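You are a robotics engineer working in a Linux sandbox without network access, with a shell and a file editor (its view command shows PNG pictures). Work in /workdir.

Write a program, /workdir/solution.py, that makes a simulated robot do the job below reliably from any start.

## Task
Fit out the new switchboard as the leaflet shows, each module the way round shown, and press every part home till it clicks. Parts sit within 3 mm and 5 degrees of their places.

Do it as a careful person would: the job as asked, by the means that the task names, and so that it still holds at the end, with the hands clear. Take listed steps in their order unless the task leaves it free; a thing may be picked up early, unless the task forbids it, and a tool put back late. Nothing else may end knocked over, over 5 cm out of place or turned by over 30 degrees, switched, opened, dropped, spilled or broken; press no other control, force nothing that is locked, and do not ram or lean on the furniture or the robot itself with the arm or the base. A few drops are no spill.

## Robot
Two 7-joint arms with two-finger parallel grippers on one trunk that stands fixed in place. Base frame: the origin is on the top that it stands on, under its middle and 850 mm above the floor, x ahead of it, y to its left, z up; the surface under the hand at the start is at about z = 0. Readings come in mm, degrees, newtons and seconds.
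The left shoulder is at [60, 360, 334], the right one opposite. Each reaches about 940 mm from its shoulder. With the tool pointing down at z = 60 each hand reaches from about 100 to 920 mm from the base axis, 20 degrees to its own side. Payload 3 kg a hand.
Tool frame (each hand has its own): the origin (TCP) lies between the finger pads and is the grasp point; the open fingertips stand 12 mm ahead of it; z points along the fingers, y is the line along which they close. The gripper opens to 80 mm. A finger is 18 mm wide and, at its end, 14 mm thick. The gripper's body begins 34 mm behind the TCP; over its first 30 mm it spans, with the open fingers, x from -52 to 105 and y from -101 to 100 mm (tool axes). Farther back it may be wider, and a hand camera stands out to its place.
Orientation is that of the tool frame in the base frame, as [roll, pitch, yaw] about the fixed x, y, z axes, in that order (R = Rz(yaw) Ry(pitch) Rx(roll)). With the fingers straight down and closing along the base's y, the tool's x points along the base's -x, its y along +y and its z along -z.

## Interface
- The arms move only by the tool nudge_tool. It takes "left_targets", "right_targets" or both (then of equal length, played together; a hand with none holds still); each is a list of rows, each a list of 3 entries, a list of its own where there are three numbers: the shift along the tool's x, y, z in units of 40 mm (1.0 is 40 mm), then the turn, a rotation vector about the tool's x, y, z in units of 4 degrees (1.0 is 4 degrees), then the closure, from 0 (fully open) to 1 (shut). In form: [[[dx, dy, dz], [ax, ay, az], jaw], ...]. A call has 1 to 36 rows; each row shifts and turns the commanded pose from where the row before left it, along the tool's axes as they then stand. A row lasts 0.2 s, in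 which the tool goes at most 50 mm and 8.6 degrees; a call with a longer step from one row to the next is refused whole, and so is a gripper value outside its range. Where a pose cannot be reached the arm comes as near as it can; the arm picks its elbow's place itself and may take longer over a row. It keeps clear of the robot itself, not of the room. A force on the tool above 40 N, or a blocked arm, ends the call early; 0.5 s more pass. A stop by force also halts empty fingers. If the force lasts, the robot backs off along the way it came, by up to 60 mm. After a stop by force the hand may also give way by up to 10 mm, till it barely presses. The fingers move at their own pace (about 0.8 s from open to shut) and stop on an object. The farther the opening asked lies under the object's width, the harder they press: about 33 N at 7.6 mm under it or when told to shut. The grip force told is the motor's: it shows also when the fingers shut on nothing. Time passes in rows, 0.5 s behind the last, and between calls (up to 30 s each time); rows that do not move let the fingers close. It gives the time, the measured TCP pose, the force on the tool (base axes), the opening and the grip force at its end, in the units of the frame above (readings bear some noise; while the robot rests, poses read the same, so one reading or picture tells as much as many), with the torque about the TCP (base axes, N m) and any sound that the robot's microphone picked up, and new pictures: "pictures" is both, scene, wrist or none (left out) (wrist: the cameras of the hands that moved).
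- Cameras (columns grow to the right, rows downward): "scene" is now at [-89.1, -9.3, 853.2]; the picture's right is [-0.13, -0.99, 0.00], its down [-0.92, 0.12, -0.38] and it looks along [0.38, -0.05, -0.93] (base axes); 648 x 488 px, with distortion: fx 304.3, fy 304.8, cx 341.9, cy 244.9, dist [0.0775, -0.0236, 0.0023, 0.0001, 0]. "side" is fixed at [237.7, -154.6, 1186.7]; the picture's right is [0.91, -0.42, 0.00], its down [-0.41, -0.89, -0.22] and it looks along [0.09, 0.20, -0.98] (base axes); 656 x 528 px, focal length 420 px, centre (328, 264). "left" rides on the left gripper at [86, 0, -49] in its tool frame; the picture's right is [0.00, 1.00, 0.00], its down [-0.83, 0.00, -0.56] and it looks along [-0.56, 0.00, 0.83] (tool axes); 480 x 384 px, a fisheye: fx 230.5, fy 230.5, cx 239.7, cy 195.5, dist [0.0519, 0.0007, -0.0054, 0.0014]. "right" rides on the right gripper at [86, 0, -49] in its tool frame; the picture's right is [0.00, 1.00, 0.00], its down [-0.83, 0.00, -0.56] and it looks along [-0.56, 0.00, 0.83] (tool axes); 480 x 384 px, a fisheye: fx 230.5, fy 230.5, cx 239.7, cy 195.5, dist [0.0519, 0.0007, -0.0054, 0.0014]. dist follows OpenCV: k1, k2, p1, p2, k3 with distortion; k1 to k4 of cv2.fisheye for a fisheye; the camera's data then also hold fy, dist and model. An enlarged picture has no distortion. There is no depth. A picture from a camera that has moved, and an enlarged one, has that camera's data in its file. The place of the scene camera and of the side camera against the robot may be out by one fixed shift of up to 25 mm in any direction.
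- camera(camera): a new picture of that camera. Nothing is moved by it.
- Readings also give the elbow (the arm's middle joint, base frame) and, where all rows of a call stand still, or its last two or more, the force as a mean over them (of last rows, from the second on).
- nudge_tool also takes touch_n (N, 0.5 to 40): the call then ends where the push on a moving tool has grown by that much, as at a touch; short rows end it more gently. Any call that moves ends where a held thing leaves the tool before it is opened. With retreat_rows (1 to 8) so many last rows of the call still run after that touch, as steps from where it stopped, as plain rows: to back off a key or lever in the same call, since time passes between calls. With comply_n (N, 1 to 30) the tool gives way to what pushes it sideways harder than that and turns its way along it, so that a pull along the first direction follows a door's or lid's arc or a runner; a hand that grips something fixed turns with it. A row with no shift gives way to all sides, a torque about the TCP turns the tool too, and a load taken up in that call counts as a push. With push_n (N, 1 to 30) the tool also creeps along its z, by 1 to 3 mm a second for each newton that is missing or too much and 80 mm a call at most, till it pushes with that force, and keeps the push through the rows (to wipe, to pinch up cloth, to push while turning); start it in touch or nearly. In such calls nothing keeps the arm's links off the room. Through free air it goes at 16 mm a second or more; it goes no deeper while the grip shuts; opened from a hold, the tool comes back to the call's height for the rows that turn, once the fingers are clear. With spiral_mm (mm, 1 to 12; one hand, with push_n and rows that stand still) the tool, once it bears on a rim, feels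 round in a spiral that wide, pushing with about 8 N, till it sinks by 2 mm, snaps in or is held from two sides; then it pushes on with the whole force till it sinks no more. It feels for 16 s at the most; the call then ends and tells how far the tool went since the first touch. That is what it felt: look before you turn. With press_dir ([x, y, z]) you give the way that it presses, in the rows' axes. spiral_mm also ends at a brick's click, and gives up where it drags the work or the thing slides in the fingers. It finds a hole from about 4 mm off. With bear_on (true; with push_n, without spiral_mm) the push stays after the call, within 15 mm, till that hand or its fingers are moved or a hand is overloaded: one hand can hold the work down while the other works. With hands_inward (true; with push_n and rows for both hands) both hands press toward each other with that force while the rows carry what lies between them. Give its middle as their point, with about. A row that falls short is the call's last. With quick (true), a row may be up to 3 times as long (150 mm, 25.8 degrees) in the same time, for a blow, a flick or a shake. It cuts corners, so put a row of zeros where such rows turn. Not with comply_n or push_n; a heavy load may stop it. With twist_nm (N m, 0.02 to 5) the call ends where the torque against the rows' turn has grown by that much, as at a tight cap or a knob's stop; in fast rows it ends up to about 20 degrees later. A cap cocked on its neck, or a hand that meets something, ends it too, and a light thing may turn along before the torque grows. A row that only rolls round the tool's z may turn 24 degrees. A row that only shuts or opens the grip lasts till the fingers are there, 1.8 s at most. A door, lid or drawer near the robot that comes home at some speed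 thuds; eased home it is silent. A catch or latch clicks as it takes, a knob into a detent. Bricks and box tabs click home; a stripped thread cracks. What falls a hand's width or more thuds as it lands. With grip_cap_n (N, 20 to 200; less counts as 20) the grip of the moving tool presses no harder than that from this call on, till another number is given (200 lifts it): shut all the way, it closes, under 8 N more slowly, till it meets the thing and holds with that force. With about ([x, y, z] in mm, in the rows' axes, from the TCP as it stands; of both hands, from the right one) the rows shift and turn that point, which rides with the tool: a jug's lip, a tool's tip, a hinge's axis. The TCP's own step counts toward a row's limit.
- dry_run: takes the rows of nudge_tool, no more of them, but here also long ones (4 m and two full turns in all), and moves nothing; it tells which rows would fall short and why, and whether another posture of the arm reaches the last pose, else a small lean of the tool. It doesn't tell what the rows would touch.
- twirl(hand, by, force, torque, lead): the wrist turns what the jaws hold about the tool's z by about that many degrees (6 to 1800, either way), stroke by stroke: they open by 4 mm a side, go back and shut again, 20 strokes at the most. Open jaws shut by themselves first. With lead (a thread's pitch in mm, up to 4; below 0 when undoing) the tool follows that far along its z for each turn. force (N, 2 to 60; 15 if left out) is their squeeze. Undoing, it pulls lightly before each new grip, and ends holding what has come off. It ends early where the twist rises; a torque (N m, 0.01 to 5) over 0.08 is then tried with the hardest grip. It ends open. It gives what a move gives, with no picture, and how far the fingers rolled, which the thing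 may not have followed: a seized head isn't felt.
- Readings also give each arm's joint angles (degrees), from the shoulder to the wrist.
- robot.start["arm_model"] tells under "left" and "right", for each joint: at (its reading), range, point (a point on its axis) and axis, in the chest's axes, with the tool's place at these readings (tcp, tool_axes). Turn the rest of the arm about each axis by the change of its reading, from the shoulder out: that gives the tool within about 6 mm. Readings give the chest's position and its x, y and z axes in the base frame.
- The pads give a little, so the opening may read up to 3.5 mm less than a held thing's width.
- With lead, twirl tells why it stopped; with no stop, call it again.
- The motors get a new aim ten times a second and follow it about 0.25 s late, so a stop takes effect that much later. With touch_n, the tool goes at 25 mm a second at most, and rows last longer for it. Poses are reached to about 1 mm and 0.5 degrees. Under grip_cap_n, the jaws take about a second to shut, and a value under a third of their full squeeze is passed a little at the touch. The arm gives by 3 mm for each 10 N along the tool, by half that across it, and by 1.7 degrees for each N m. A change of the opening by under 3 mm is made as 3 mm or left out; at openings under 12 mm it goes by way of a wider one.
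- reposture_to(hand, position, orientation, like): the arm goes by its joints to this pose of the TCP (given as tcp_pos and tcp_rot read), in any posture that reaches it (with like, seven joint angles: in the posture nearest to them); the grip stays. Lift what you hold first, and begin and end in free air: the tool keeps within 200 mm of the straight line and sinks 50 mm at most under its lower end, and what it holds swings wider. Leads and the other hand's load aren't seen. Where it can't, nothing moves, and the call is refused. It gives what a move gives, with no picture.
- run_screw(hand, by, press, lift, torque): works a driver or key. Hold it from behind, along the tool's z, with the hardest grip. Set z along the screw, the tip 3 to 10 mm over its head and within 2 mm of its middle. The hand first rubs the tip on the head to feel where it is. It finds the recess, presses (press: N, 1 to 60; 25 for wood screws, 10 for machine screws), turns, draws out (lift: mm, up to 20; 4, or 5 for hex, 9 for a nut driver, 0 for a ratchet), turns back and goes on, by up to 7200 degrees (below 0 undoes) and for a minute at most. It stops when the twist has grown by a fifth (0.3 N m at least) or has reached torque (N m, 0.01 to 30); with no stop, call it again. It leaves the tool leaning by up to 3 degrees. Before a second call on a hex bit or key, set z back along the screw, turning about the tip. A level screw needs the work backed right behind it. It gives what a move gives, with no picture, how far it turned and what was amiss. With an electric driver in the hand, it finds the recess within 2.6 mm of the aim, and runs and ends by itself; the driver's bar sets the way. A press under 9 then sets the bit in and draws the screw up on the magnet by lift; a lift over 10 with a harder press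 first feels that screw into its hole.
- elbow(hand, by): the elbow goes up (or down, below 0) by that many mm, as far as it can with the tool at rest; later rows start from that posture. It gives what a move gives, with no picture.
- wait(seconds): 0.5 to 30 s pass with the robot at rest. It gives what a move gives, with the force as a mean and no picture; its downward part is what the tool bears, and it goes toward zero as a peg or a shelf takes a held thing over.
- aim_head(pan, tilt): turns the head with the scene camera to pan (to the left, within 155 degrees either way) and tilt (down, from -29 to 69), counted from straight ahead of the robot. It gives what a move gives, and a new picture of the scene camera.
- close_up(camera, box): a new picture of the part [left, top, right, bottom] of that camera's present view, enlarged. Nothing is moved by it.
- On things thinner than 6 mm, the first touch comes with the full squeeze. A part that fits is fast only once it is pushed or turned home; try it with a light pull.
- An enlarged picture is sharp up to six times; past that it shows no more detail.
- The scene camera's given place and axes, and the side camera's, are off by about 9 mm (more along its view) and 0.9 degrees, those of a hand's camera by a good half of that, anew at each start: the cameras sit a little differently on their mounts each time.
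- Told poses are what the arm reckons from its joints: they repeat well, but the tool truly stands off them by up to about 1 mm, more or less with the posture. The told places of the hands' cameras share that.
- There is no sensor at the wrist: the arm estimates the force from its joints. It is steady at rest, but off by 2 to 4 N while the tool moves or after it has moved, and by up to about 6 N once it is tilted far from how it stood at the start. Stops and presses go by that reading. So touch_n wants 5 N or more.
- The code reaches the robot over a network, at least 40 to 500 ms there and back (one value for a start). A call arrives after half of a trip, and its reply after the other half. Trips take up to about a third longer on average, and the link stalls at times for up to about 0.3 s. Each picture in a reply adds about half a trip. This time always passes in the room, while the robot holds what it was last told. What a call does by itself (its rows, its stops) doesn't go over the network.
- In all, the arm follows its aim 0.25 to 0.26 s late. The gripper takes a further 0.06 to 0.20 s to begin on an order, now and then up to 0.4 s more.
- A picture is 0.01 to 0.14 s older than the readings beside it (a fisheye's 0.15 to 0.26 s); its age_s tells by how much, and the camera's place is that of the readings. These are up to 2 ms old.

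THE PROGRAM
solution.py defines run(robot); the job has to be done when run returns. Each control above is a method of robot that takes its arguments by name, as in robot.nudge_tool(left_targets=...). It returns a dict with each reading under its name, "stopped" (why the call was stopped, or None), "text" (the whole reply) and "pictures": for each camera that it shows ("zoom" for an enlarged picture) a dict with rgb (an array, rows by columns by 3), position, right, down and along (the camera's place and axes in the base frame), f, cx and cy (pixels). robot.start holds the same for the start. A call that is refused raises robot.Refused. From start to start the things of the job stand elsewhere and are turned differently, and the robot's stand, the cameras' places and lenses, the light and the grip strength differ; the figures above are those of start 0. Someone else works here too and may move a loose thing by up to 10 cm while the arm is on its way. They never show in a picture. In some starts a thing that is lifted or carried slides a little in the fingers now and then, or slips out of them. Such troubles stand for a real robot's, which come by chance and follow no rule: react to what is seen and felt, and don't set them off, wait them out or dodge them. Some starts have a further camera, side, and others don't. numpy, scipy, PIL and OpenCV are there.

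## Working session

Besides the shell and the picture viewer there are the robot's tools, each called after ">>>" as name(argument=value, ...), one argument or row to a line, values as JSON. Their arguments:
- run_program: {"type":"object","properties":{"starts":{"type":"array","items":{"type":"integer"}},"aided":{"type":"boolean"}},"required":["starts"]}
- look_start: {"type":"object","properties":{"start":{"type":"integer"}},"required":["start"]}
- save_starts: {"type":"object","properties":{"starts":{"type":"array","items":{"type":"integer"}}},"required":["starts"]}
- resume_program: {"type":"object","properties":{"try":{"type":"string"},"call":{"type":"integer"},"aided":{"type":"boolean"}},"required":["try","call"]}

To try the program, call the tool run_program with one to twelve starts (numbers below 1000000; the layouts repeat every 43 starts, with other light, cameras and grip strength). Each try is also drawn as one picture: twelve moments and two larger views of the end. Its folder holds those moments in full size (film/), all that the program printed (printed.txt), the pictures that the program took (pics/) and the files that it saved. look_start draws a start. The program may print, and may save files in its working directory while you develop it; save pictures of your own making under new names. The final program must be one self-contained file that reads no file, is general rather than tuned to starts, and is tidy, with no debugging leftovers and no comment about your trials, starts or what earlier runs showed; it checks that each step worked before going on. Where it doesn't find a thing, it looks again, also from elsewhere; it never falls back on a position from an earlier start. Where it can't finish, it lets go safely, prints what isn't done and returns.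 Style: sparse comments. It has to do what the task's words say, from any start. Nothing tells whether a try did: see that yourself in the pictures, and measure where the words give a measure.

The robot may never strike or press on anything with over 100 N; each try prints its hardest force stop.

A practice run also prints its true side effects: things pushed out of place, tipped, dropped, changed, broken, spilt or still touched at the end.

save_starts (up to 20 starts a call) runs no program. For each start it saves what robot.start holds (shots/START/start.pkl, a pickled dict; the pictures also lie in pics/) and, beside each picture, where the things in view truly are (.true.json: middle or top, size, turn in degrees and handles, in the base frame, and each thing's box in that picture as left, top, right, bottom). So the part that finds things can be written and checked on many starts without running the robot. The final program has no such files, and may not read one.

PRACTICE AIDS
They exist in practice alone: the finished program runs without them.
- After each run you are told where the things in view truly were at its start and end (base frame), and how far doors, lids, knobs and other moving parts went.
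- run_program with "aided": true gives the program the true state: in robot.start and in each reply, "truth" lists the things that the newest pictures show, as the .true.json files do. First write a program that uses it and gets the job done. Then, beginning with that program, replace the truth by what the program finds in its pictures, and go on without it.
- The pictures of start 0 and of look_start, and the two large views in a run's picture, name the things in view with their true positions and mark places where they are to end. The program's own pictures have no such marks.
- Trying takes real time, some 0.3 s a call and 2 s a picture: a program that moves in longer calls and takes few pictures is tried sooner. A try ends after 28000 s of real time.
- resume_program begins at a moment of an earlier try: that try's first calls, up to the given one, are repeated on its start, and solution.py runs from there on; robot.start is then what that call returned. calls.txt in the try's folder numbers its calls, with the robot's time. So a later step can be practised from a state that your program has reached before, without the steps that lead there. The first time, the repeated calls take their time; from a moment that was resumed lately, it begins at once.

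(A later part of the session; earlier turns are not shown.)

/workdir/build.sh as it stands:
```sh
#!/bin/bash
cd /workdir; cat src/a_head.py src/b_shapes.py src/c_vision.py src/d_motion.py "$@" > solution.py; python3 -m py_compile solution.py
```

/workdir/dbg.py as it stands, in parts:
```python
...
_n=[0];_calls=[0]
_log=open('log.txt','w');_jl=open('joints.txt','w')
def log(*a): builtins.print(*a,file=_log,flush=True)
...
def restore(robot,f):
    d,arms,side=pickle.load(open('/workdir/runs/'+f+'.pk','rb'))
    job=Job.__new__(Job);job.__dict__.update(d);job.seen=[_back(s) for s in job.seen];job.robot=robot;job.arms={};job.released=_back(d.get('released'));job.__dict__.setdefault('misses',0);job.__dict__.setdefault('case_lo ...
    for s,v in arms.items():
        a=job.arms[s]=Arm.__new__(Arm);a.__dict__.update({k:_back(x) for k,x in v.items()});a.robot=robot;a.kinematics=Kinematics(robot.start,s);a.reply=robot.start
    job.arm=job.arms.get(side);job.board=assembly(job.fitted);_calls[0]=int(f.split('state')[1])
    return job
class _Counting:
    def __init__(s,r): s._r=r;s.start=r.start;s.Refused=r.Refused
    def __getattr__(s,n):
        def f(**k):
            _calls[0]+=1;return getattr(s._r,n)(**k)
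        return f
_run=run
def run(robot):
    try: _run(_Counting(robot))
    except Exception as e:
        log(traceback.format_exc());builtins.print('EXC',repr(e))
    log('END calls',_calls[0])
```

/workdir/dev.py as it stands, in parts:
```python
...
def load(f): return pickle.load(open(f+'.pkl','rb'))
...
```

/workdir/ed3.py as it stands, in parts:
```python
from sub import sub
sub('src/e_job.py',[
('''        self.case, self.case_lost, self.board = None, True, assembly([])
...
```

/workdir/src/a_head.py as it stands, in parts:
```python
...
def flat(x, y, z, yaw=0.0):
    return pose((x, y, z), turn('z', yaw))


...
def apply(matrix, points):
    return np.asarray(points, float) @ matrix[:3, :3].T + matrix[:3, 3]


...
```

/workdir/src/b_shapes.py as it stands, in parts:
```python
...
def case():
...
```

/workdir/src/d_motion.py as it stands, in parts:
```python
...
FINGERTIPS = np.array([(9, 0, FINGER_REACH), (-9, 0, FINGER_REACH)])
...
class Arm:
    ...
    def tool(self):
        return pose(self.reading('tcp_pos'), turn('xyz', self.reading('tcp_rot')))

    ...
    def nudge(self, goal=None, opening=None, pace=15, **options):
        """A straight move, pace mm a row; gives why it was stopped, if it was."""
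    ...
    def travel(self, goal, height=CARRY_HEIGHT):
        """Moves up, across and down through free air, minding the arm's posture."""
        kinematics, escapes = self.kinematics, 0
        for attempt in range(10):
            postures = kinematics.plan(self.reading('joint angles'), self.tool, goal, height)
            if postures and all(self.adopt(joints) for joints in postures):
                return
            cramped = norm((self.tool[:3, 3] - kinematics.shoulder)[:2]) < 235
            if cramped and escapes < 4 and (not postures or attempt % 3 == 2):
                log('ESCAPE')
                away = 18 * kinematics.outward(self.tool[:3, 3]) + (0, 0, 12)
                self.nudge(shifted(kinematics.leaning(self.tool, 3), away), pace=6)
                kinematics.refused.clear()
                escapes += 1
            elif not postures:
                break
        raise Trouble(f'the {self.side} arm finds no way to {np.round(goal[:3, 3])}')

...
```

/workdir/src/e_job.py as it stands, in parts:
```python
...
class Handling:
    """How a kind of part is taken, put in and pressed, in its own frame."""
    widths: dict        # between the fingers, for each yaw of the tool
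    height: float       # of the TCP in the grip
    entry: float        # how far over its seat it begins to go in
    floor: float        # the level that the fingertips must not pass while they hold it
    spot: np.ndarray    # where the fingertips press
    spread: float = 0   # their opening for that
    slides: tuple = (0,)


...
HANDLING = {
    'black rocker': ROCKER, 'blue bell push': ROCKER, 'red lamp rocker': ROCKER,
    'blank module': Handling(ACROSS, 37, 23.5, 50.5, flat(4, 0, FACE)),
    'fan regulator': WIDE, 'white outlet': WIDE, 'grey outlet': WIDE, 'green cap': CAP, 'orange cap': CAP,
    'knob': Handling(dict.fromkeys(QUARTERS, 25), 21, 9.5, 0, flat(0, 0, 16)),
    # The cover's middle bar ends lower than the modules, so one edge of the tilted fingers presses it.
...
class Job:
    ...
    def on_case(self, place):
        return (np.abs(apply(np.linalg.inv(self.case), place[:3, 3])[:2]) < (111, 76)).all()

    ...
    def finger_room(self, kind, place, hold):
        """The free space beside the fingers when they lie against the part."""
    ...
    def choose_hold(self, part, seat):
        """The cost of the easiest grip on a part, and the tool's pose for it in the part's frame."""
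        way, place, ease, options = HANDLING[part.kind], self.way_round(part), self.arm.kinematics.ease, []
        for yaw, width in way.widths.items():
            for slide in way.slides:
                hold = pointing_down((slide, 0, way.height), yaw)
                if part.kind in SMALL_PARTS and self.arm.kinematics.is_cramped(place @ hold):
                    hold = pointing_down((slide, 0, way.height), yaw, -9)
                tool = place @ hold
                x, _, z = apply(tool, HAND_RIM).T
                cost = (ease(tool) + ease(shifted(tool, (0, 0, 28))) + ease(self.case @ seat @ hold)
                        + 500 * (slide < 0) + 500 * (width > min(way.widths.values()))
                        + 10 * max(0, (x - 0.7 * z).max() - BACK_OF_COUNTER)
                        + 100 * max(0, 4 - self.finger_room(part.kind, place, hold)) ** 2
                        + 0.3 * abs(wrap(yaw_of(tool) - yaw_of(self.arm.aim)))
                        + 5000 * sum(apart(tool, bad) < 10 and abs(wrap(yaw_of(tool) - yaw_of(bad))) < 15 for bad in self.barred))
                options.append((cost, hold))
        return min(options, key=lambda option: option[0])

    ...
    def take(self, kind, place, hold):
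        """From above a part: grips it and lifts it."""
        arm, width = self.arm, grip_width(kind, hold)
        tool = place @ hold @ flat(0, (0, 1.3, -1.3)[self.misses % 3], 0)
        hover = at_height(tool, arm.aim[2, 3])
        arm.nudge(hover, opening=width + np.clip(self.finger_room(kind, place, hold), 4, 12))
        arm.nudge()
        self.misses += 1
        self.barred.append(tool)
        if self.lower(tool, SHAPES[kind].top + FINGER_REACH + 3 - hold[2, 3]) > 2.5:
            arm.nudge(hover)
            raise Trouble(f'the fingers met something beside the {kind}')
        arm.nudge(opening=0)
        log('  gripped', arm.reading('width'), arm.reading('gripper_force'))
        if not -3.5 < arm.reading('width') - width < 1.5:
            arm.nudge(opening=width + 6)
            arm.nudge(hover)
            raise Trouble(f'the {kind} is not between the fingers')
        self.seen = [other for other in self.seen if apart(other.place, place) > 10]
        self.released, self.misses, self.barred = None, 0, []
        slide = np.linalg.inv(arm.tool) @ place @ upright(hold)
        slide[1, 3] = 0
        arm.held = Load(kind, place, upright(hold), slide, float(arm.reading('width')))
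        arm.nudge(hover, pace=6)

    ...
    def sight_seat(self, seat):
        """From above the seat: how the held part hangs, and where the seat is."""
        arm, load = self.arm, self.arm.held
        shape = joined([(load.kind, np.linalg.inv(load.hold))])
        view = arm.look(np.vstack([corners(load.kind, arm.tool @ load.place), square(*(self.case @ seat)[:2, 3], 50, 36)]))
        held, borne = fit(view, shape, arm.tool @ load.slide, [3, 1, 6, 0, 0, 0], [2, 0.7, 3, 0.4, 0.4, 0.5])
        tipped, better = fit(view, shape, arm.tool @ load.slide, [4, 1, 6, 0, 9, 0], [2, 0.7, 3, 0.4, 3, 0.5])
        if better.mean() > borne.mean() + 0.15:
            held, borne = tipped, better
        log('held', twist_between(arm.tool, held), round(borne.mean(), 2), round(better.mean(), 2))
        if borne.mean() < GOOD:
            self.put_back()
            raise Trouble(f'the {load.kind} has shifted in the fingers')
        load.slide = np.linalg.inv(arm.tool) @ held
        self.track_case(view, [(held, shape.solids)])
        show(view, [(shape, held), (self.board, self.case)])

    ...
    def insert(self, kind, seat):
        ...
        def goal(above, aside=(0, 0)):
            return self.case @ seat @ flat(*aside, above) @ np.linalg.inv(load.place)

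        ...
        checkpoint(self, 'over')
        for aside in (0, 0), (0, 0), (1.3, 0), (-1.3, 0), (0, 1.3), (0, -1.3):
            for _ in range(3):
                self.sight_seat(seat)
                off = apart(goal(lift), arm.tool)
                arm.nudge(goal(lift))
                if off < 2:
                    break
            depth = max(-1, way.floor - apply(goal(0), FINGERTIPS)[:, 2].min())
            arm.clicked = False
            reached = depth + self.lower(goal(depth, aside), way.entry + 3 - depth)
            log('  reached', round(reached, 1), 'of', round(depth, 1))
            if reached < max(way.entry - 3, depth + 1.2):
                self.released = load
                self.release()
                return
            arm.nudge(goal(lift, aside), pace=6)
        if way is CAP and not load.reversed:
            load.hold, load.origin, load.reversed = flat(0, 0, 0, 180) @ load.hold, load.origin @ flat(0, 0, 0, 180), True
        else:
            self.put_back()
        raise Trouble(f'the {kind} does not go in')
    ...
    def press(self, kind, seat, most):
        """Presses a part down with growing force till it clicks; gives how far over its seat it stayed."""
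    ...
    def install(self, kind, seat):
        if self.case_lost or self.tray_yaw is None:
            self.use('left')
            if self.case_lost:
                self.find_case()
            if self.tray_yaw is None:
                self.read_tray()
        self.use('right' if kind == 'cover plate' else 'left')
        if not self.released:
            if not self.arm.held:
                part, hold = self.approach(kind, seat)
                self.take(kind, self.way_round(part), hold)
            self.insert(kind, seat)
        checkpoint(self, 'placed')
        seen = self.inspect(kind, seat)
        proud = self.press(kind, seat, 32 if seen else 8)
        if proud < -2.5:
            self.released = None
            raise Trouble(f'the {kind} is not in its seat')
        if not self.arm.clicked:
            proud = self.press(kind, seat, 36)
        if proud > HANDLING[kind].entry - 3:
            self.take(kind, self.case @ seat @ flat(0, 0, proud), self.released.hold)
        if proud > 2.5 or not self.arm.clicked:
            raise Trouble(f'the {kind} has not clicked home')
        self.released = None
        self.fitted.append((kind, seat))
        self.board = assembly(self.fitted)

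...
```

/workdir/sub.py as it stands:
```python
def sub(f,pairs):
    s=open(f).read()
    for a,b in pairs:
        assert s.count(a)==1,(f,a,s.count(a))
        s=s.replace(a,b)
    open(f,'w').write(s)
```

View /workdir/v/a.png

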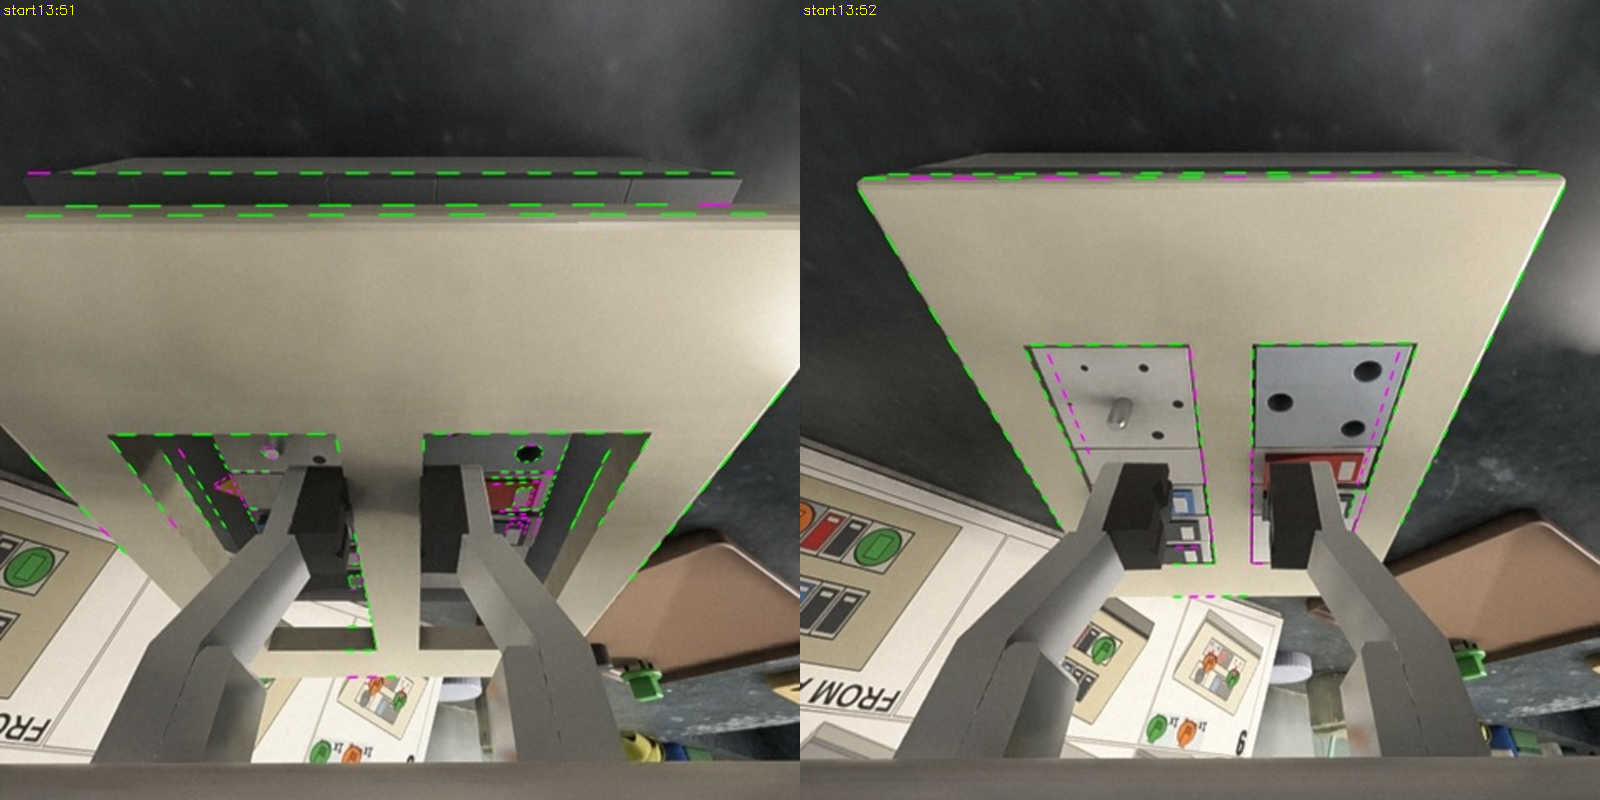

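```bash
cd /workdir; for r in 024_start15 024_start16 023_start12; do echo "## $r"; sed -n '/===== green/,$p' runs/$r/log.txt | grep -E "held|close|reached|gripped|inspect|lower|^case" | cut -c1-120 | head -34; done
```

```text
## 024_start15
[v048] close green cap [367.14 340.93   4.  ] 91.4 sup 0.73 ev 34 cost 126 hold -90
  lower end [ 0.06 -0.23 -0.3 ] [-0.8  0.8 -0.3]
  gripped 12.9 44.1
[v049] held [-0.08  0.02 -0.18 -0.09  0.11 -0.17] 0.79 0.79
case [-0.04  0.52 -0.03] 0.7
  lower end [ 0.2  -0.23 10.08] [-0.3 -0.2 -0.1]
  reached 9.1 of -1
[v050] held [-0.15  0.01 -0.14 -0.08  0.11 -0.15] 0.8 0.8
case [ 0.3  -0.5  -0.06] 0.71
  lower end [-0.14  0.02  8.54] [-0.7  1.8 -1.8]
  reached 7.5 of -1
[v051] held [-0.17  0.01 -0.14 -0.08  0.12 -0.14] 0.81 0.81
case [-0.41  0.45  0.09] 0.72
  lower end [0.01 0.22 9.14] [-0.8  1.3  0.3]
  reached 8.1 of -1
[v052] held [-0.64  0.01  0.35 -0.08  0.01 -0.11] 0.8 0.81
case [ 0.03 -0.41 -0.  ] 0.71
  lower end [-0.47  0.52  9.55] [-0.6  0.4 -0.5]
  reached 8.6 of -1
[v053] held [-0.24  0.   -0.1  -0.07  0.02 -0.1 ] 0.82 0.82
case [0.18 0.51 0.  ] 0.7
  lower end [ 0.28 -0.08 10.2 ] [ 0.2  1.4 -0.3]
  reached 9.2 of -1
[v054] held [-0.63  0.02  0.32 -0.06 -0.08 -0.09] 0.78 0.8
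case [ 0.17 -0.28 -0.04] 0.71
  lower end [0.19 0.1  2.48] [0.6 1.3 1.6]
  reached 1.5 of -1
[v055] inspect [ 0.11 -0.68  1.18 -0.16 -0.01  0.21] 0.76
case [-0.27 -0.01 -0.11] 0.74
  lower end [ 1.35 -0.41  4.6 ] [-0.8  0.5  0.2]
[v056] close orange cap [370.29 181.4    4.  ] 91.1 sup 0.77 ev 38 cost 72 hold -90
  lower end [ 0.21 -0.3  -0.2 ] [ 0.5  0.5 -0.9]
  gripped 13.3 44.6
[v057] held [-0.4   0.03  2.58  0.07  0.04  0.1 ] 0.77 0.78
## 024_start16
[v046] close green cap [374.53 441.49   4.  ] 92.8 sup 0.70 ev 32 cost 130 hold -90
  lower end [ 0.37  0.51 -0.2 ] [ 0.2  1.9 -0.4]
  gripped 13.0 35.5
[v047] held [ 1.08  0.16 -0.55  0.    0.09 -0.03] 0.81 0.75
case [0.07 0.32 0.01] 0.72
  lower end [-0.01 -1.22  9.95] [-0.7  0.6 -1.3]
  reached 8.9 of -1
[v048] held [ 1.04  0.18 -0.49  0.02  0.07 -0.01] 0.78 0.78
case [-0.53 -0.82  0.05] 0.72
  lower end [0.07 0.16 2.69] [-0.2  2.1 -0.1]
  reached 1.7 of -1
[v049] inspect [ 0.26 -0.36  1.45 -0.55 -0.08 -0.06] 0.73
case [ 0.11  0.01 -0.04] 0.74
  lower end [ 0.35 -0.74  3.9 ] [-0.2  2.1 -0.2]
[v050] close orange cap [381.15 281.97   4.  ] -87.7 sup 0.73 ev 34 cost 187 hold -90
  lower end [-0.75  0.53 -0.6 ] [-0.2  1.2  0.7]
  gripped 13.3 35.3
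[v051] held [-0.48  0.12 -0.53 -0.   -0.21  0.09] 0.76 0.76
case [ 0.41  0.09 -0.03] 0.71
  lower end [ 0.28 -0.04  2.43] [ 0.7 -0.2 -0.4]
  reached 1.4 of -1
[v052] inspect [-0.58 -0.06  1.62 -0.5   0.06 -0.13] 0.77
case [-0.34  0.25  0.03] 0.72
  lower end [0.52 0.12 4.  ] [-1.9  0.6  0.5]
## 023_start12
[v063] close green cap [378.66 399.79   4.  ] -92.5 sup 0.70 ev 32 cost 131 hold -90
  lower end [-0.06  0.01  0.2 ] [ 2.  -1.3  0.7]
  gripped 13.0 43.4
[v064] held [-0.55 -0.31  0.58  0.11 -0.27  0.08] 0.77 0.77
case [ 0.19 -0.02  0.03] 0.71
  lower end [0.36 0.18 2.42] [0.  0.  2.2]
  reached 1.4 of -1
[v065] inspect [0.28 0.22 0.42 0.2  0.11 0.56] 0.72
  lower end [ 0.06 -0.3   4.2 ] [ 1.7 -1.   3.2]
[v066] inspect [-0.09 -0.41 -0.6   0.17  0.02  0.51] 0.76
[v067] close orange cap [371.2  239.56   4.  ] 86.4 sup 0.72 ev 34 cost 111 hold -90
  lower end [-0.4   0.64 -0.  ] [ 1.3 -1.4  1.9]
  gripped 13.0 42.6
[v068] held [-0.73 -0.31  0.78 -0.08  0.24 -0.2 ] 0.78 0.75
case [ 0.18 -0.7   0.19] 0.64
  lower end [-0.53 -0.32  7.63] [ 2.2 -1.2  1.1]
  reached 6.6 of -1
[v069] held [-0.45 -0.34  0.51 -0.06  0.19 -0.19] 0.77 0.78
case [-0.63  0.45 -0.23] 0.65
  lower end [0.57 0.22 2.29] [ 0.6 -0.9  2.9]
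  reached 1.3 of -1
[v070] inspect [ 0.55 -0.31  1.16 -0.3   0.26  0.19] 0.8
  lower end [ 0.36 -0.16  4.3 ] [ 0.6 -1.2  3.2]
[v071] inspect [ 0.13 -0.19 -0.19 -0.24  0.39  0.16] 0.81
```

```bash
cd /workdir; sed -n '/===== green/,$p' runs/024_start15/log.txt | grep -E "over" | head -2; cat > ed4.py <<'E'
from sub import sub
sub('src/e_job.py',[
('''    floor: float        # the level that the fingertips must not pass while they hold it
''','''    floor: float        # the level that the fingertips must not pass while they hold it; 0 if there is none
'''),
('''                        + 500 * (slide < 0) + 500''','''                        + 350 * (slide < 0) + 900 * (slide * np.cos(np.radians(yaw)) < 0) + 500'''),
('''        arm.nudge(hover, opening=width + np.clip(self.finger_room(kind, place, hold), 4, 12))
''','''        arm.nudge(hover, opening=width + (7 if self.on_case(place) else np.clip(self.finger_room(kind, place, hold), 4, 12)))
'''),
("[4, 1, 6, 0, 9, 0], [2, 0.7, 3, 0.4, 3, 0.5]","[6, 1, 6, 0, 9, 0], [2, 0.7, 3, 0.4, 3, 0.5]"),
('''            depth = max(-1, way.floor - apply(goal(0), FINGERTIPS)[:, 2].min())
''','''            floor = way.floor + 2 * (load.hold[0, 3] < 0)
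            depth = max(-1, floor - apply(goal(0), FINGERTIPS)[:, 2].min())
'''),
('''            if reached < max(way.entry - 3, depth + 1.2):
''','''            if way.entry - 3 < reached < way.entry + 3 and not floor:
                arm.nudge(push_n=9, spiral_mm=3)
                reached = arm.tool[2, 3] - goal(0)[2, 3]
                arm.aim = arm.tool
                log('  spiral', round(reached, 1), arm.tool[:3, 3] - goal(0)[:3, 3], arm.reply['text'][:400])
            if reached < max(way.entry - 3, depth + 1.2):
'''),
("32 if seen else 8","30 if seen else 8"),
('''        if not self.arm.clicked:
            proud = self.press(kind, seat, 36)
''','''        if not self.arm.clicked and (proud < HANDLING[kind].entry - 3 or not seen):
            proud = self.press(kind, seat, 34)
'''),
])
E
python3 ed4.py
```

```text
  -- over t 935.6 call 611
  -- over t 1008.0 call 669
```

```bash
cd /workdir; cat > e7.py <<'E'
def run(robot):
    job=restore(robot,'024_start15/state611');job.run()
E
./build.sh src/e_job.py e7.py dbg.py
```

```text
(no output)
```

>>> resume_program(
  try="024_start15",
  call=610,
)

```text
start 15: the program ran to its end; ended at 1015 s after 58 calls; force stops 0; side effects: none; picture: runs/025_start15/film.png
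truly, at the start (base frame, mm): switchboard case middle [303.0, -53.0, 18.0], turned -102.0 degrees; black rocker middle [229.0, 279.0, 23.0], turned -89.0 degrees; black rocker middle [227.0, 359.0, 23.0], turned -89.0 degrees; blue bell push middle [231.0, 159.0, 23.0], turned -89.0 degrees; blank module middle [229.0, 239.0, 21.0], turned -89.0 degrees; fan regulator middle [303.0, 260.0, 25.0], turned -89.0 degrees; white outlet module middle [304.0, 180.0, 21.0], turned -89.0 degrees; black rocker middle [230.0, 199.0, 23.0], turned -89.0 degrees; red lamp rocker middle [228.0, 319.0, 23.0], turned -89.0 degrees; grey outlet module middle [302.0, 340.0, 21.0], turned -89.0 degrees; black fan knob middle [369.0, 262.0, 12.0], turned -89.0 degrees; green safety cap middle [368.0, 342.0, 17.0], turned -89.0 degrees; cover plate middle [300.0, -381.0, 20.0], turned -90.0 degrees; orange safety cap middle [370.0, 182.0, 17.0], turned -89.0 degrees; ceiling light switch middle [638.0, 324.0, 265.0], turned to 7.0 degrees (shut -7.0, open 7.0); sink light switch middle [638.0, 300.0, 268.0], turned to -7.0 degrees (shut -7.0, open 7.0)
truly, at the end (base frame, mm): switchboard case middle [307.0, -56.0, 18.0], turned -102.0 degrees; black rocker middle [278.0, -39.0, 31.0], turned -102.0 degrees; black rocker middle [346.0, -30.0, 31.0], turned -102.0 degrees; blue bell push middle [341.0, -52.0, 31.0], turned -102.0 degrees; blank module middle [336.0, -74.0, 29.0], turned -102.0 degrees; fan regulator middle [329.0, -107.0, 33.0], turned -102.0 degrees; white outlet module middle [285.0, -6.0, 29.0], turned -102.0 degrees; black rocker middle [350.0, -8.0, 31.0], turned -102.0 degrees; red lamp rocker middle [274.0, -61.0, 31.0], turned -102.0 degrees; grey outlet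 module middle [266.0, -94.0, 29.0], turned -102.0 degrees; black fan knob middle [329.0, -107.0, 53.0], turned -80.0 degrees; green safety cap middle [285.0, -6.0, 50.0], turned -102.0 degrees; cover plate middle [307.0, -56.0, 42.0], turned -102.0 degrees; orange safety cap middle [266.0, -94.0, 50.0], turned -102.0 degrees; kettle lid middle [430.0, -771.0, 185.0], turned to -0.0 degrees (shut 0.0, open 80.0); ceiling light switch middle [638.0, 324.0, 265.0], turned to 7.0 degrees (shut -7.0, open 7.0)
truly, parts that move: ceiling light switch turns from -7 (shut) to 7 (open) degrees: 7 at the start, 7 to 7 on the way, 7 at the end; sink light switch turns from -7 (shut) to 7 (open) degrees: -7 at the start, -7 to -7 on the way, -7 at the end; right socket switch turns from -7 (shut) to 7 (open) degrees: -7 at the start, -7 to -7 on the way, -7 at the end; left socket switch turns from -7 (shut) to 7 (open) degrees: -7 at the start, -7 to -7 on the way, -7 at the end; kettle lid turns from 0 (shut) to 80 (open) degrees: -0 at the start, -0 to -0 on the way, -0 at the end
Every part has clicked home.
```

```bash
cd /workdir; cat runs/025_start15/log.txt | cut -c1-600; sed -n '/===== cover/,/===== knob/p' runs/024_start15/log.txt | cut -c1-200
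```

```text
===== green cap t 940.3 call 611
  -- over t 942.2 call 612
[v001] held [ 0.19  0.03 -0.6  -0.09  0.08 -0.16] 0.78 0.78
case [ 0.35  0.62 -0.12] 0.68
  lower end [-0.47  0.11  3.  ] [-1.   1.4 -0.1]
  reached 2.0 of -1
  -- placed t 949.7 call 618
[v002] inspect [-0.02  0.17  1.34 -0.14  0.08  0.13] 0.77
case [-0.41  0.49  0.04] 0.72
  lower end [0.68 0.35 4.7 ] [-0.6  0.2 -0.2]
   ! 627 [286.  -6.  76.] w 0.0 ['heard: snap'] None
  press 2.7/1 2.6/5 2.3/9 2.2/12 1.5/15 CLICK
===== orange cap t 962.2 call 630
[v003] close orange cap [370.51 181.48   4.  ] 91.2 sup 0.77 ev 38 cost 61 hold -90
  lower end [-0.41  0.12 -0.8 ] [-0.4  0.5 -0.3]
  gripped 13.3 44.5
  -- over t 986.6 call 645
[v004] held [-1.17  0.01  0.55 -0.19 -0.13 -0.1 ] 0.77 0.75
case [ 0.04 -0.11  0.05] 0.66
  lower end [ 0.22 -0.32  4.34] [ 0.1  1.1 -0.4]
  reached 3.3 of -1
  -- placed t 994.0 call 651
[v005] inspect [ 0.07 -0.35  1.47 -0.15  0.17  0.09] 0.76
case [-0.25  0.07  0.03] 0.7
  lower end [0.13 0.41 4.7 ] [-0.2  0.4 -0.9]
   ! 661 [267. -93.  76.] w 0.0 ['heard: snap'] None
  press 2.7/1 2.5/6 2.4/8 2.4/11 2.3/16 1.2/17 CLICK
PRINT Every part has clicked home.
END calls 669
===== cover plate t 707.9 call 467
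[v037] [v038] [v039] calib [  -0.7     9.45   -4.64    0.14    0.28    0.1   305.99  -55.33 -102.4 ] [0.64, 0.65, 0.67] 0.5379389438839739
[v040] [v041] close cover plate [ 301.02 -381.49   16.  ] 90.1 sup 0.87 ev 92 cost 119 hold 180
  lower end [ 0.42 -0.41  0.3 ] [-0.6  0.7  0.7]
  gripped 16.6 44.1
  -- over t 794.8 call 514
[v042] held [ 0.31  0.32 -0.1  -0.22 -0.09  0.18] 0.9 0.9
case [ 0.5   0.95 -0.02] 0.66
  lower end [ 0.34  0.5  -0.11] [-0.9 -0.3  0.6]
  reached 7.0 of 7.1
  -- placed t 801.4 call 520
[v043] inspect [ 1.44 -0.07  2.   -0.01  0.18 -0.21] 0.83
case [ 0.34  0.3  -0.09] 0.65
  lower end [ 0.46 -0.46  3.59] [-1.7 -0.7  9. ]
   ! 529 [316. -58.  60.] w 0.0 ['heard: snap'] None
  press 1.6/9 1.5/14 1.5/17 1.4/20 0.4/22 CLICK
===== knob t 813.1 call 531
```

```bash
cd /workdir; cat > e7.py <<'E'
_ss=Job.sight_seat
def _bias(self,seat):
    self.case_rough=True;_ss(self,seat);self.case=self.case@flat(1.0,1.3,0);self.case_rough=True
Job.sight_seat=_bias
def run(robot):
    job=restore(robot,'024_start15/state611');job.run()
E
./build.sh src/e_job.py e7.py dbg.py
```

```text
(no output)
```

>>> resume_program(
  try="024_start15",
  call=610,
)

```text
start 15: the program ran to its end; ended at 1025 s after 66 calls; force stops 0; side effects: none; picture: runs/026_start15/film.png
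truly, at the start (base frame, mm): switchboard case middle [303.0, -53.0, 18.0], turned -102.0 degrees; black rocker middle [229.0, 279.0, 23.0], turned -89.0 degrees; black rocker middle [227.0, 359.0, 23.0], turned -89.0 degrees; blue bell push middle [231.0, 159.0, 23.0], turned -89.0 degrees; blank module middle [229.0, 239.0, 21.0], turned -89.0 degrees; fan regulator middle [303.0, 260.0, 25.0], turned -89.0 degrees; white outlet module middle [304.0, 180.0, 21.0], turned -89.0 degrees; black rocker middle [230.0, 199.0, 23.0], turned -89.0 degrees; red lamp rocker middle [228.0, 319.0, 23.0], turned -89.0 degrees; grey outlet module middle [302.0, 340.0, 21.0], turned -89.0 degrees; black fan knob middle [369.0, 262.0, 12.0], turned -89.0 degrees; green safety cap middle [368.0, 342.0, 17.0], turned -89.0 degrees; cover plate middle [300.0, -381.0, 20.0], turned -90.0 degrees; orange safety cap middle [370.0, 182.0, 17.0], turned -89.0 degrees; ceiling light switch middle [638.0, 324.0, 265.0], turned to 7.0 degrees (shut -7.0, open 7.0); sink light switch middle [638.0, 300.0, 268.0], turned to -7.0 degrees (shut -7.0, open 7.0)
truly, at the end (base frame, mm): switchboard case middle [307.0, -56.0, 18.0], turned -102.0 degrees; black rocker middle [278.0, -38.0, 31.0], turned -102.0 degrees; black rocker middle [346.0, -29.0, 31.0], turned -102.0 degrees; blue bell push middle [341.0, -51.0, 31.0], turned -102.0 degrees; blank module middle [336.0, -73.0, 29.0], turned -102.0 degrees; fan regulator middle [329.0, -106.0, 33.0], turned -102.0 degrees; white outlet module middle [285.0, -5.0, 29.0], turned -102.0 degrees; black rocker middle [350.0, -7.0, 31.0], turned -102.0 degrees; red lamp rocker middle [274.0, -60.0, 31.0], turned -102.0 degrees; grey outlet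 module middle [266.0, -93.0, 29.0], turned -102.0 degrees; black fan knob middle [329.0, -106.0, 53.0], turned -80.0 degrees; green safety cap middle [285.0, -5.0, 50.0], turned -102.0 degrees; cover plate middle [307.0, -55.0, 42.0], turned -102.0 degrees; orange safety cap middle [266.0, -93.0, 50.0], turned -102.0 degrees; kettle lid middle [430.0, -771.0, 185.0], turned to -0.0 degrees (shut 0.0, open 80.0); ceiling light switch middle [638.0, 324.0, 265.0], turned to 7.0 degrees (shut -7.0, open 7.0)
truly, parts that move: ceiling light switch turns from -7 (shut) to 7 (open) degrees: 7 at the start, 7 to 7 on the way, 7 at the end; sink light switch turns from -7 (shut) to 7 (open) degrees: -7 at the start, -7 to -7 on the way, -7 at the end; kettle lid turns from 0 (shut) to 80 (open) degrees: -0 at the start, -0 to -0 on the way, -0 at the end
Every part has clicked home.
```

```bash
cd /workdir; cat runs/026_start15/log.txt | cut -c1-600
```

```text
===== green cap t 940.3 call 611
  -- over t 942.2 call 612
[v001] held [ 0.23  0.03 -0.63 -0.09  0.08 -0.16] 0.79 0.81
case [-0.27  0.33 -0.05] 0.68
[v002] held [ 0.3   0.02 -0.69 -0.08  0.08 -0.14] 0.81 0.81
case [-1.21 -0.93 -0.02] 0.68
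  lower end [ 0.05 -0.2   9.89] [-0.8  0.8 -1.5]
  reached 8.9 of -1
   ! 619 [284.  -5.  64.] w 13.3 [] stopped in row 1 (left hand): it sank and bears again, or is held from two sides; the commanded pose is now the measured one
  spiral 1.7 [-2.15  1.3   1.69] time: 951.9
left_tcp_pos: [284.5, -5.3, 64.5]
left_tcp_rot: [180.0, 0.2, 168.0]
left_wrist_force: [-0.6, 1.5, 2.9]
left_mean force: [-0.64, 1.86, 5.9]
left_torque: [-0.12, -0.14, 0.19]
left_width: 13.3
left_gripper_force: 44.5
left_joint angles: [72.0, 14.8, -11.4, 150.0, 10.2, 15.6, 39.1]
left_elbow: [125.0, 214.0, 618.9]
right_tcp_pos: [279.9, -620.4, 400.3]
right_tcp_rot: [179.9, 0.0, 134.7]
ri
  -- placed t 954.5 call 621
[v003] inspect [-0.88 -1.72  0.88  0.12  0.15  0.12] 0.75
case [-1.26 -1.97 -0.12] 0.69
  lower end [ 0.2  -0.08  4.4 ] [0.2 0.1 0. ]
   ! 630 [285.  -5.  76.] w 0.0 ['heard: snap'] None
  press 2.4/2 2.3/7 2.2/10 2.1/12 1.2/17 CLICK
===== orange cap t 967.0 call 633
[v004] close orange cap [370.41 181.4    4.  ] -89.0 sup 0.74 ev 35 cost 61 hold -90
  lower end [-0.01 -0.6  -0.8 ] [-0.6 -0.1 -1. ]
  gripped 13.3 44.0
  -- over t 990.8 call 648
[v005] held [-0.07 -0.01 -0.65 -0.01  0.09  0.11] 0.78 0.78
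case [0.3  0.5  0.12] 0.69
[v006] held [ 0.37  0.01 -1.1  -0.02  0.1   0.11] 0.78 0.77
case [-1.03 -1.44 -0.14] 0.68
  lower end [-0.73  0.16  9.2 ] [-1.   1.  -0.4]
  reached 8.2 of -1
   ! 655 [266. -94.  64.] w 13.3 [] stopped in row 1 (left hand): it sank and bears again, or is held from two sides; the commanded pose is now the measured one
  spiral 1.7 [-1.33  0.86  1.7 ] time: 999.1
left_tcp_pos: [266.2, -93.6, 64.1]
left_tcp_rot: [-180.0, 0.4, 168.1]
left_wrist_force: [-0.4, 1.1, -0.8]
left_mean force: [-2.07, 2.61, 5.88]
left_torque: [-0.01, -0.01, 0.04]
left_width: 13.3
left_gripper_force: 44.1
left_joint angles: [68.9, 21.4, -3.0, 137.1, 2.1, 21.3, 52.3]
left_elbow: [132.9, 181.9, 598.1]
right_tcp_pos: [279.9, -620.4, 400.3]
right_tcp_rot: [179.9, 0.0, 134.7]

  -- placed t 1001.8 call 657
[v007] inspect [-0.75 -1.12  1.32 -0.22 -0.01  0.04] 0.76
case [-1.11 -0.92  0.19] 0.69
  lower end [ 0.07 -0.67  4.6 ] [-0.3  1.2  0.1]
   ! 668 [267. -93.  76.] w 0.0 ['heard: snap'] None
  press 2.6/2 2.6/5 2.5/8 2.4/10 2.3/14 2.3/17 1.2/21 CLICK
PRINT Every part has clicked home.
END calls 677
```

```bash
cd /workdir; sed -n '/===== cover/,/===== knob/p' runs/024_start6/log.txt | cut -c1-160 | head -32; grep -h REFUSED runs/024_start{0,15,14,3}/log.txt | cut -c1-120
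```

```text
===== cover plate t 637.5 call 468
[v036] [v037] [v038] calib [ -5.45   4.54  -0.74   0.27  -0.1    0.12 229.02 -63.86 133.71] [0.62, 0.62, 0.62] 0.4137876530108763
[v039] [v040] close cover plate [ 305.84 -392.41   16.  ] -86.6 sup 0.83 ev 83 cost 107 hold 180
  lower end [-0.08  0.14  0.1 ] [-0.4 -1.6  0.5]
  gripped 16.8 33.6
REFUSED [ -6.  -5.  -4. 162. 161.  -8. -84.] [ 308. -438.  115.]
REFUSED [ -1.  -6.  -2. 164. 146.  -7. -64.] [ 308. -437.  114.]
REFUSED [ -1.  -7.   2. 167. 133.  -7. -46.] [ 308. -437.  114.]
REFUSED [-23. -13.  17. 166. 157.  -3. -76.] [ 317. -440.  133.]
REFUSED [-27. -14.  27. 169. 143.  -1. -56.] [ 317. -441.  133.]
REFUSED [ 15.  -7. -26. 156. 162. -15. -88.] [ 336. -447.  144.]
REFUSED [-23. -18.  20. 167. 162.   2. -98.] [ 343. -425.  151.]
REFUSED [ -11.  -10.   10.  159.  163.  -14. -102.] [ 334. -410.  150.]
REFUSED [  3. -10.   1. 161. 149. -14. -84.] [ 334. -410.  150.]
REFUSED [-24. -17.  32. 167. 149.  -4. -78.] [ 334. -410.  150.]
PRINT install: the right arm finds no way to [198. -31.  75.]
REFUSED [  26.   -5.  -28.  154.  163.  -22. -104.] [ 334. -410.  150.]
REFUSED [ -2. -17.  21. 166. 157.  -7. -70.] [ 331. -336.  154.]
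REFUSED [ 12. -16.  19. 166. 149.  -8. -52.] [ 327. -291.  155.]
REFUSED [ 24. -11.  -0. 160. 162. -16. -82.] [ 322. -292.  154.]
REFUSED [ 14. -14.  40. 161. 150.   1. -32.] [ 314. -143.  161.]
REFUSED [ 24. -13.  27. 160. 154.   0. -78.] [ 314. -143.  161.]
REFUSED [ 39.  -7.  12. 155. 161.  -9. -96.] [ 300. -133.  159.]
  -- over t 761.6 call 547
[v041] held [-0.27  0.31 -0.3   0.18 -0.16 -0.25] 0.88 0.88
case [ 0.42 -0.36 -0.02] 0.6
  lower end [-0.22  0.45 -0.23] [ 0.4 -1.7 -0.5]
  reached 7.1 of 7.3
  -- placed t 768.2 call 553
[v042] inspect [-0.06 -0.04  1.76 -0.04  0.18  0.07] 0.85
case [-0.23 -0.03  0.08] 0.65
  lower end [-0.09  0.28  3.29] [ 1.3 -0.5 -1.3]
REFUSED [ 67.  -5.   1. 170.  93.  -6.  38.] [265. 141. 116.]
REFUSED [-20.  -9.  83. 160. 134.   2. -72.] [284. 116. 119.]
REFUSED [ 45.  -2.  11. 170.  28.  -4.   4.] [308.  87. 120.]
REFUSED [-13.  -6.  77. 164. 107.  -2. -56.] [297. 138. 120.]
REFUSED [ 56.  -6.  -2. 171.  95.  -6.   2.] [309. 207. 117.]
REFUSED [ -44.   -4.    8.  160. -163.   -9. -138.] [ 294. -492.  118.]
REFUSED [ -24.  -13.  -17.  166. -158.   -3. -148.] [ 294. -492.  132.]
REFUSED [ -61.   -8.   20.  162. -150.  -12. -154.] [ 294. -492.  133.]
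REFUSED [ -19.  -14.  -27.  169. -144.   -1. -168.] [ 294. -492.  133.]
REFUSED [ -21.  -16.   -5.  165. -159.   -8.  -82.] [ 319. -437.  152.]
REFUSED [ -23.  -17.   -8.  167. -149.   -7. -106.] [ 319. -436.  153.]
REFUSED [ 81.  -5. -11. 170.  95.  -7.  38.] [259. 138. 116.]
REFUSED [-13.  -8.  75. 160. 140.   2. -60.] [278. 125. 118.]
REFUSED [-14.  -6.  78. 164. 106.  -2. -54.] [296. 135. 120.]
REFUSED [ 47.  -7.   6. 171. 101.  -5.   6.] [303. 215. 116.]
REFUSED [ 64.  20.  -3. 130.   2.  31.  46.] [ 329. -107.  110.]
REFUSED [ 76.  17.  -4. 142.   8.   5.  64.] [ 238. -137.  110.]
REFUSED [-23. -12.  15. 165. 158.  -4. -74.] [ 321. -449.  136.]
REFUSED [-26. -13.  24. 167. 144.  -3. -54.] [ 321. -449.  136.]
REFUSED [  6.  -7. -17. 159. 162. -13. -82.] [ 321. -449.  136.]
REFUSED [ 26. -10.  17. 172. 161.  -2.  62.] [238. 255.  99.]
REFUSED [ 66.   9.  -7. 151.   4.  11.  34.] [301.  26. 105.]
REFUSED [ -14.    1.   74.  167.   60.   -6. -110.] [308. 108. 110.]
```

```bash
cd /workdir; cat > ed5.py <<'E'
from sub import sub
sub('dbg.py',[('''            _calls[0]+=1;return getattr(s._r,n)(**k)
''','''            _calls[0]+=1
            try: r=getattr(s._r,n)(**k)
            except s.Refused as e:
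                if n=='reposture_to': _al.write(repr((_calls[0],k['hand'],list(s._q.get(k['hand'],[])),k['like'],None,str(e)))+'\\n');_al.flush()
                raise
            if n=='reposture_to': _al.write(repr((_calls[0],k['hand'],list(s._q.get(k['hand'],[])),k['like'],list(r[k['hand']+'_joint angles']),r['stopped']))+'\\n');_al.flush()
            for h in ('left','right'):
                if h+'_joint angles' in r: s._q[h]=r[h+'_joint angles']
            if r.get('stopped') and 'force' in r['stopped'] and 'as much as was asked' not in r['stopped']: log('   ! FORCE',_calls[0],r['stopped'][:200])
            return r
'''),("s._r=r;s.start","s._r=r;s._q={};s.start"),("_jl=open('joints.txt','w')","_jl=open('joints.txt','w');_al=open('adopt.txt','w')")])
sub('src/e_job.py',[(", arm.reply['text'][:400])",")")])
sub('src/d_motion.py',[("for attempt in range(10):","for attempt in range(15):")])
E
python3 ed5.py; ./build.sh src/e_job.py dbg.py
```

```text
(no output)
```

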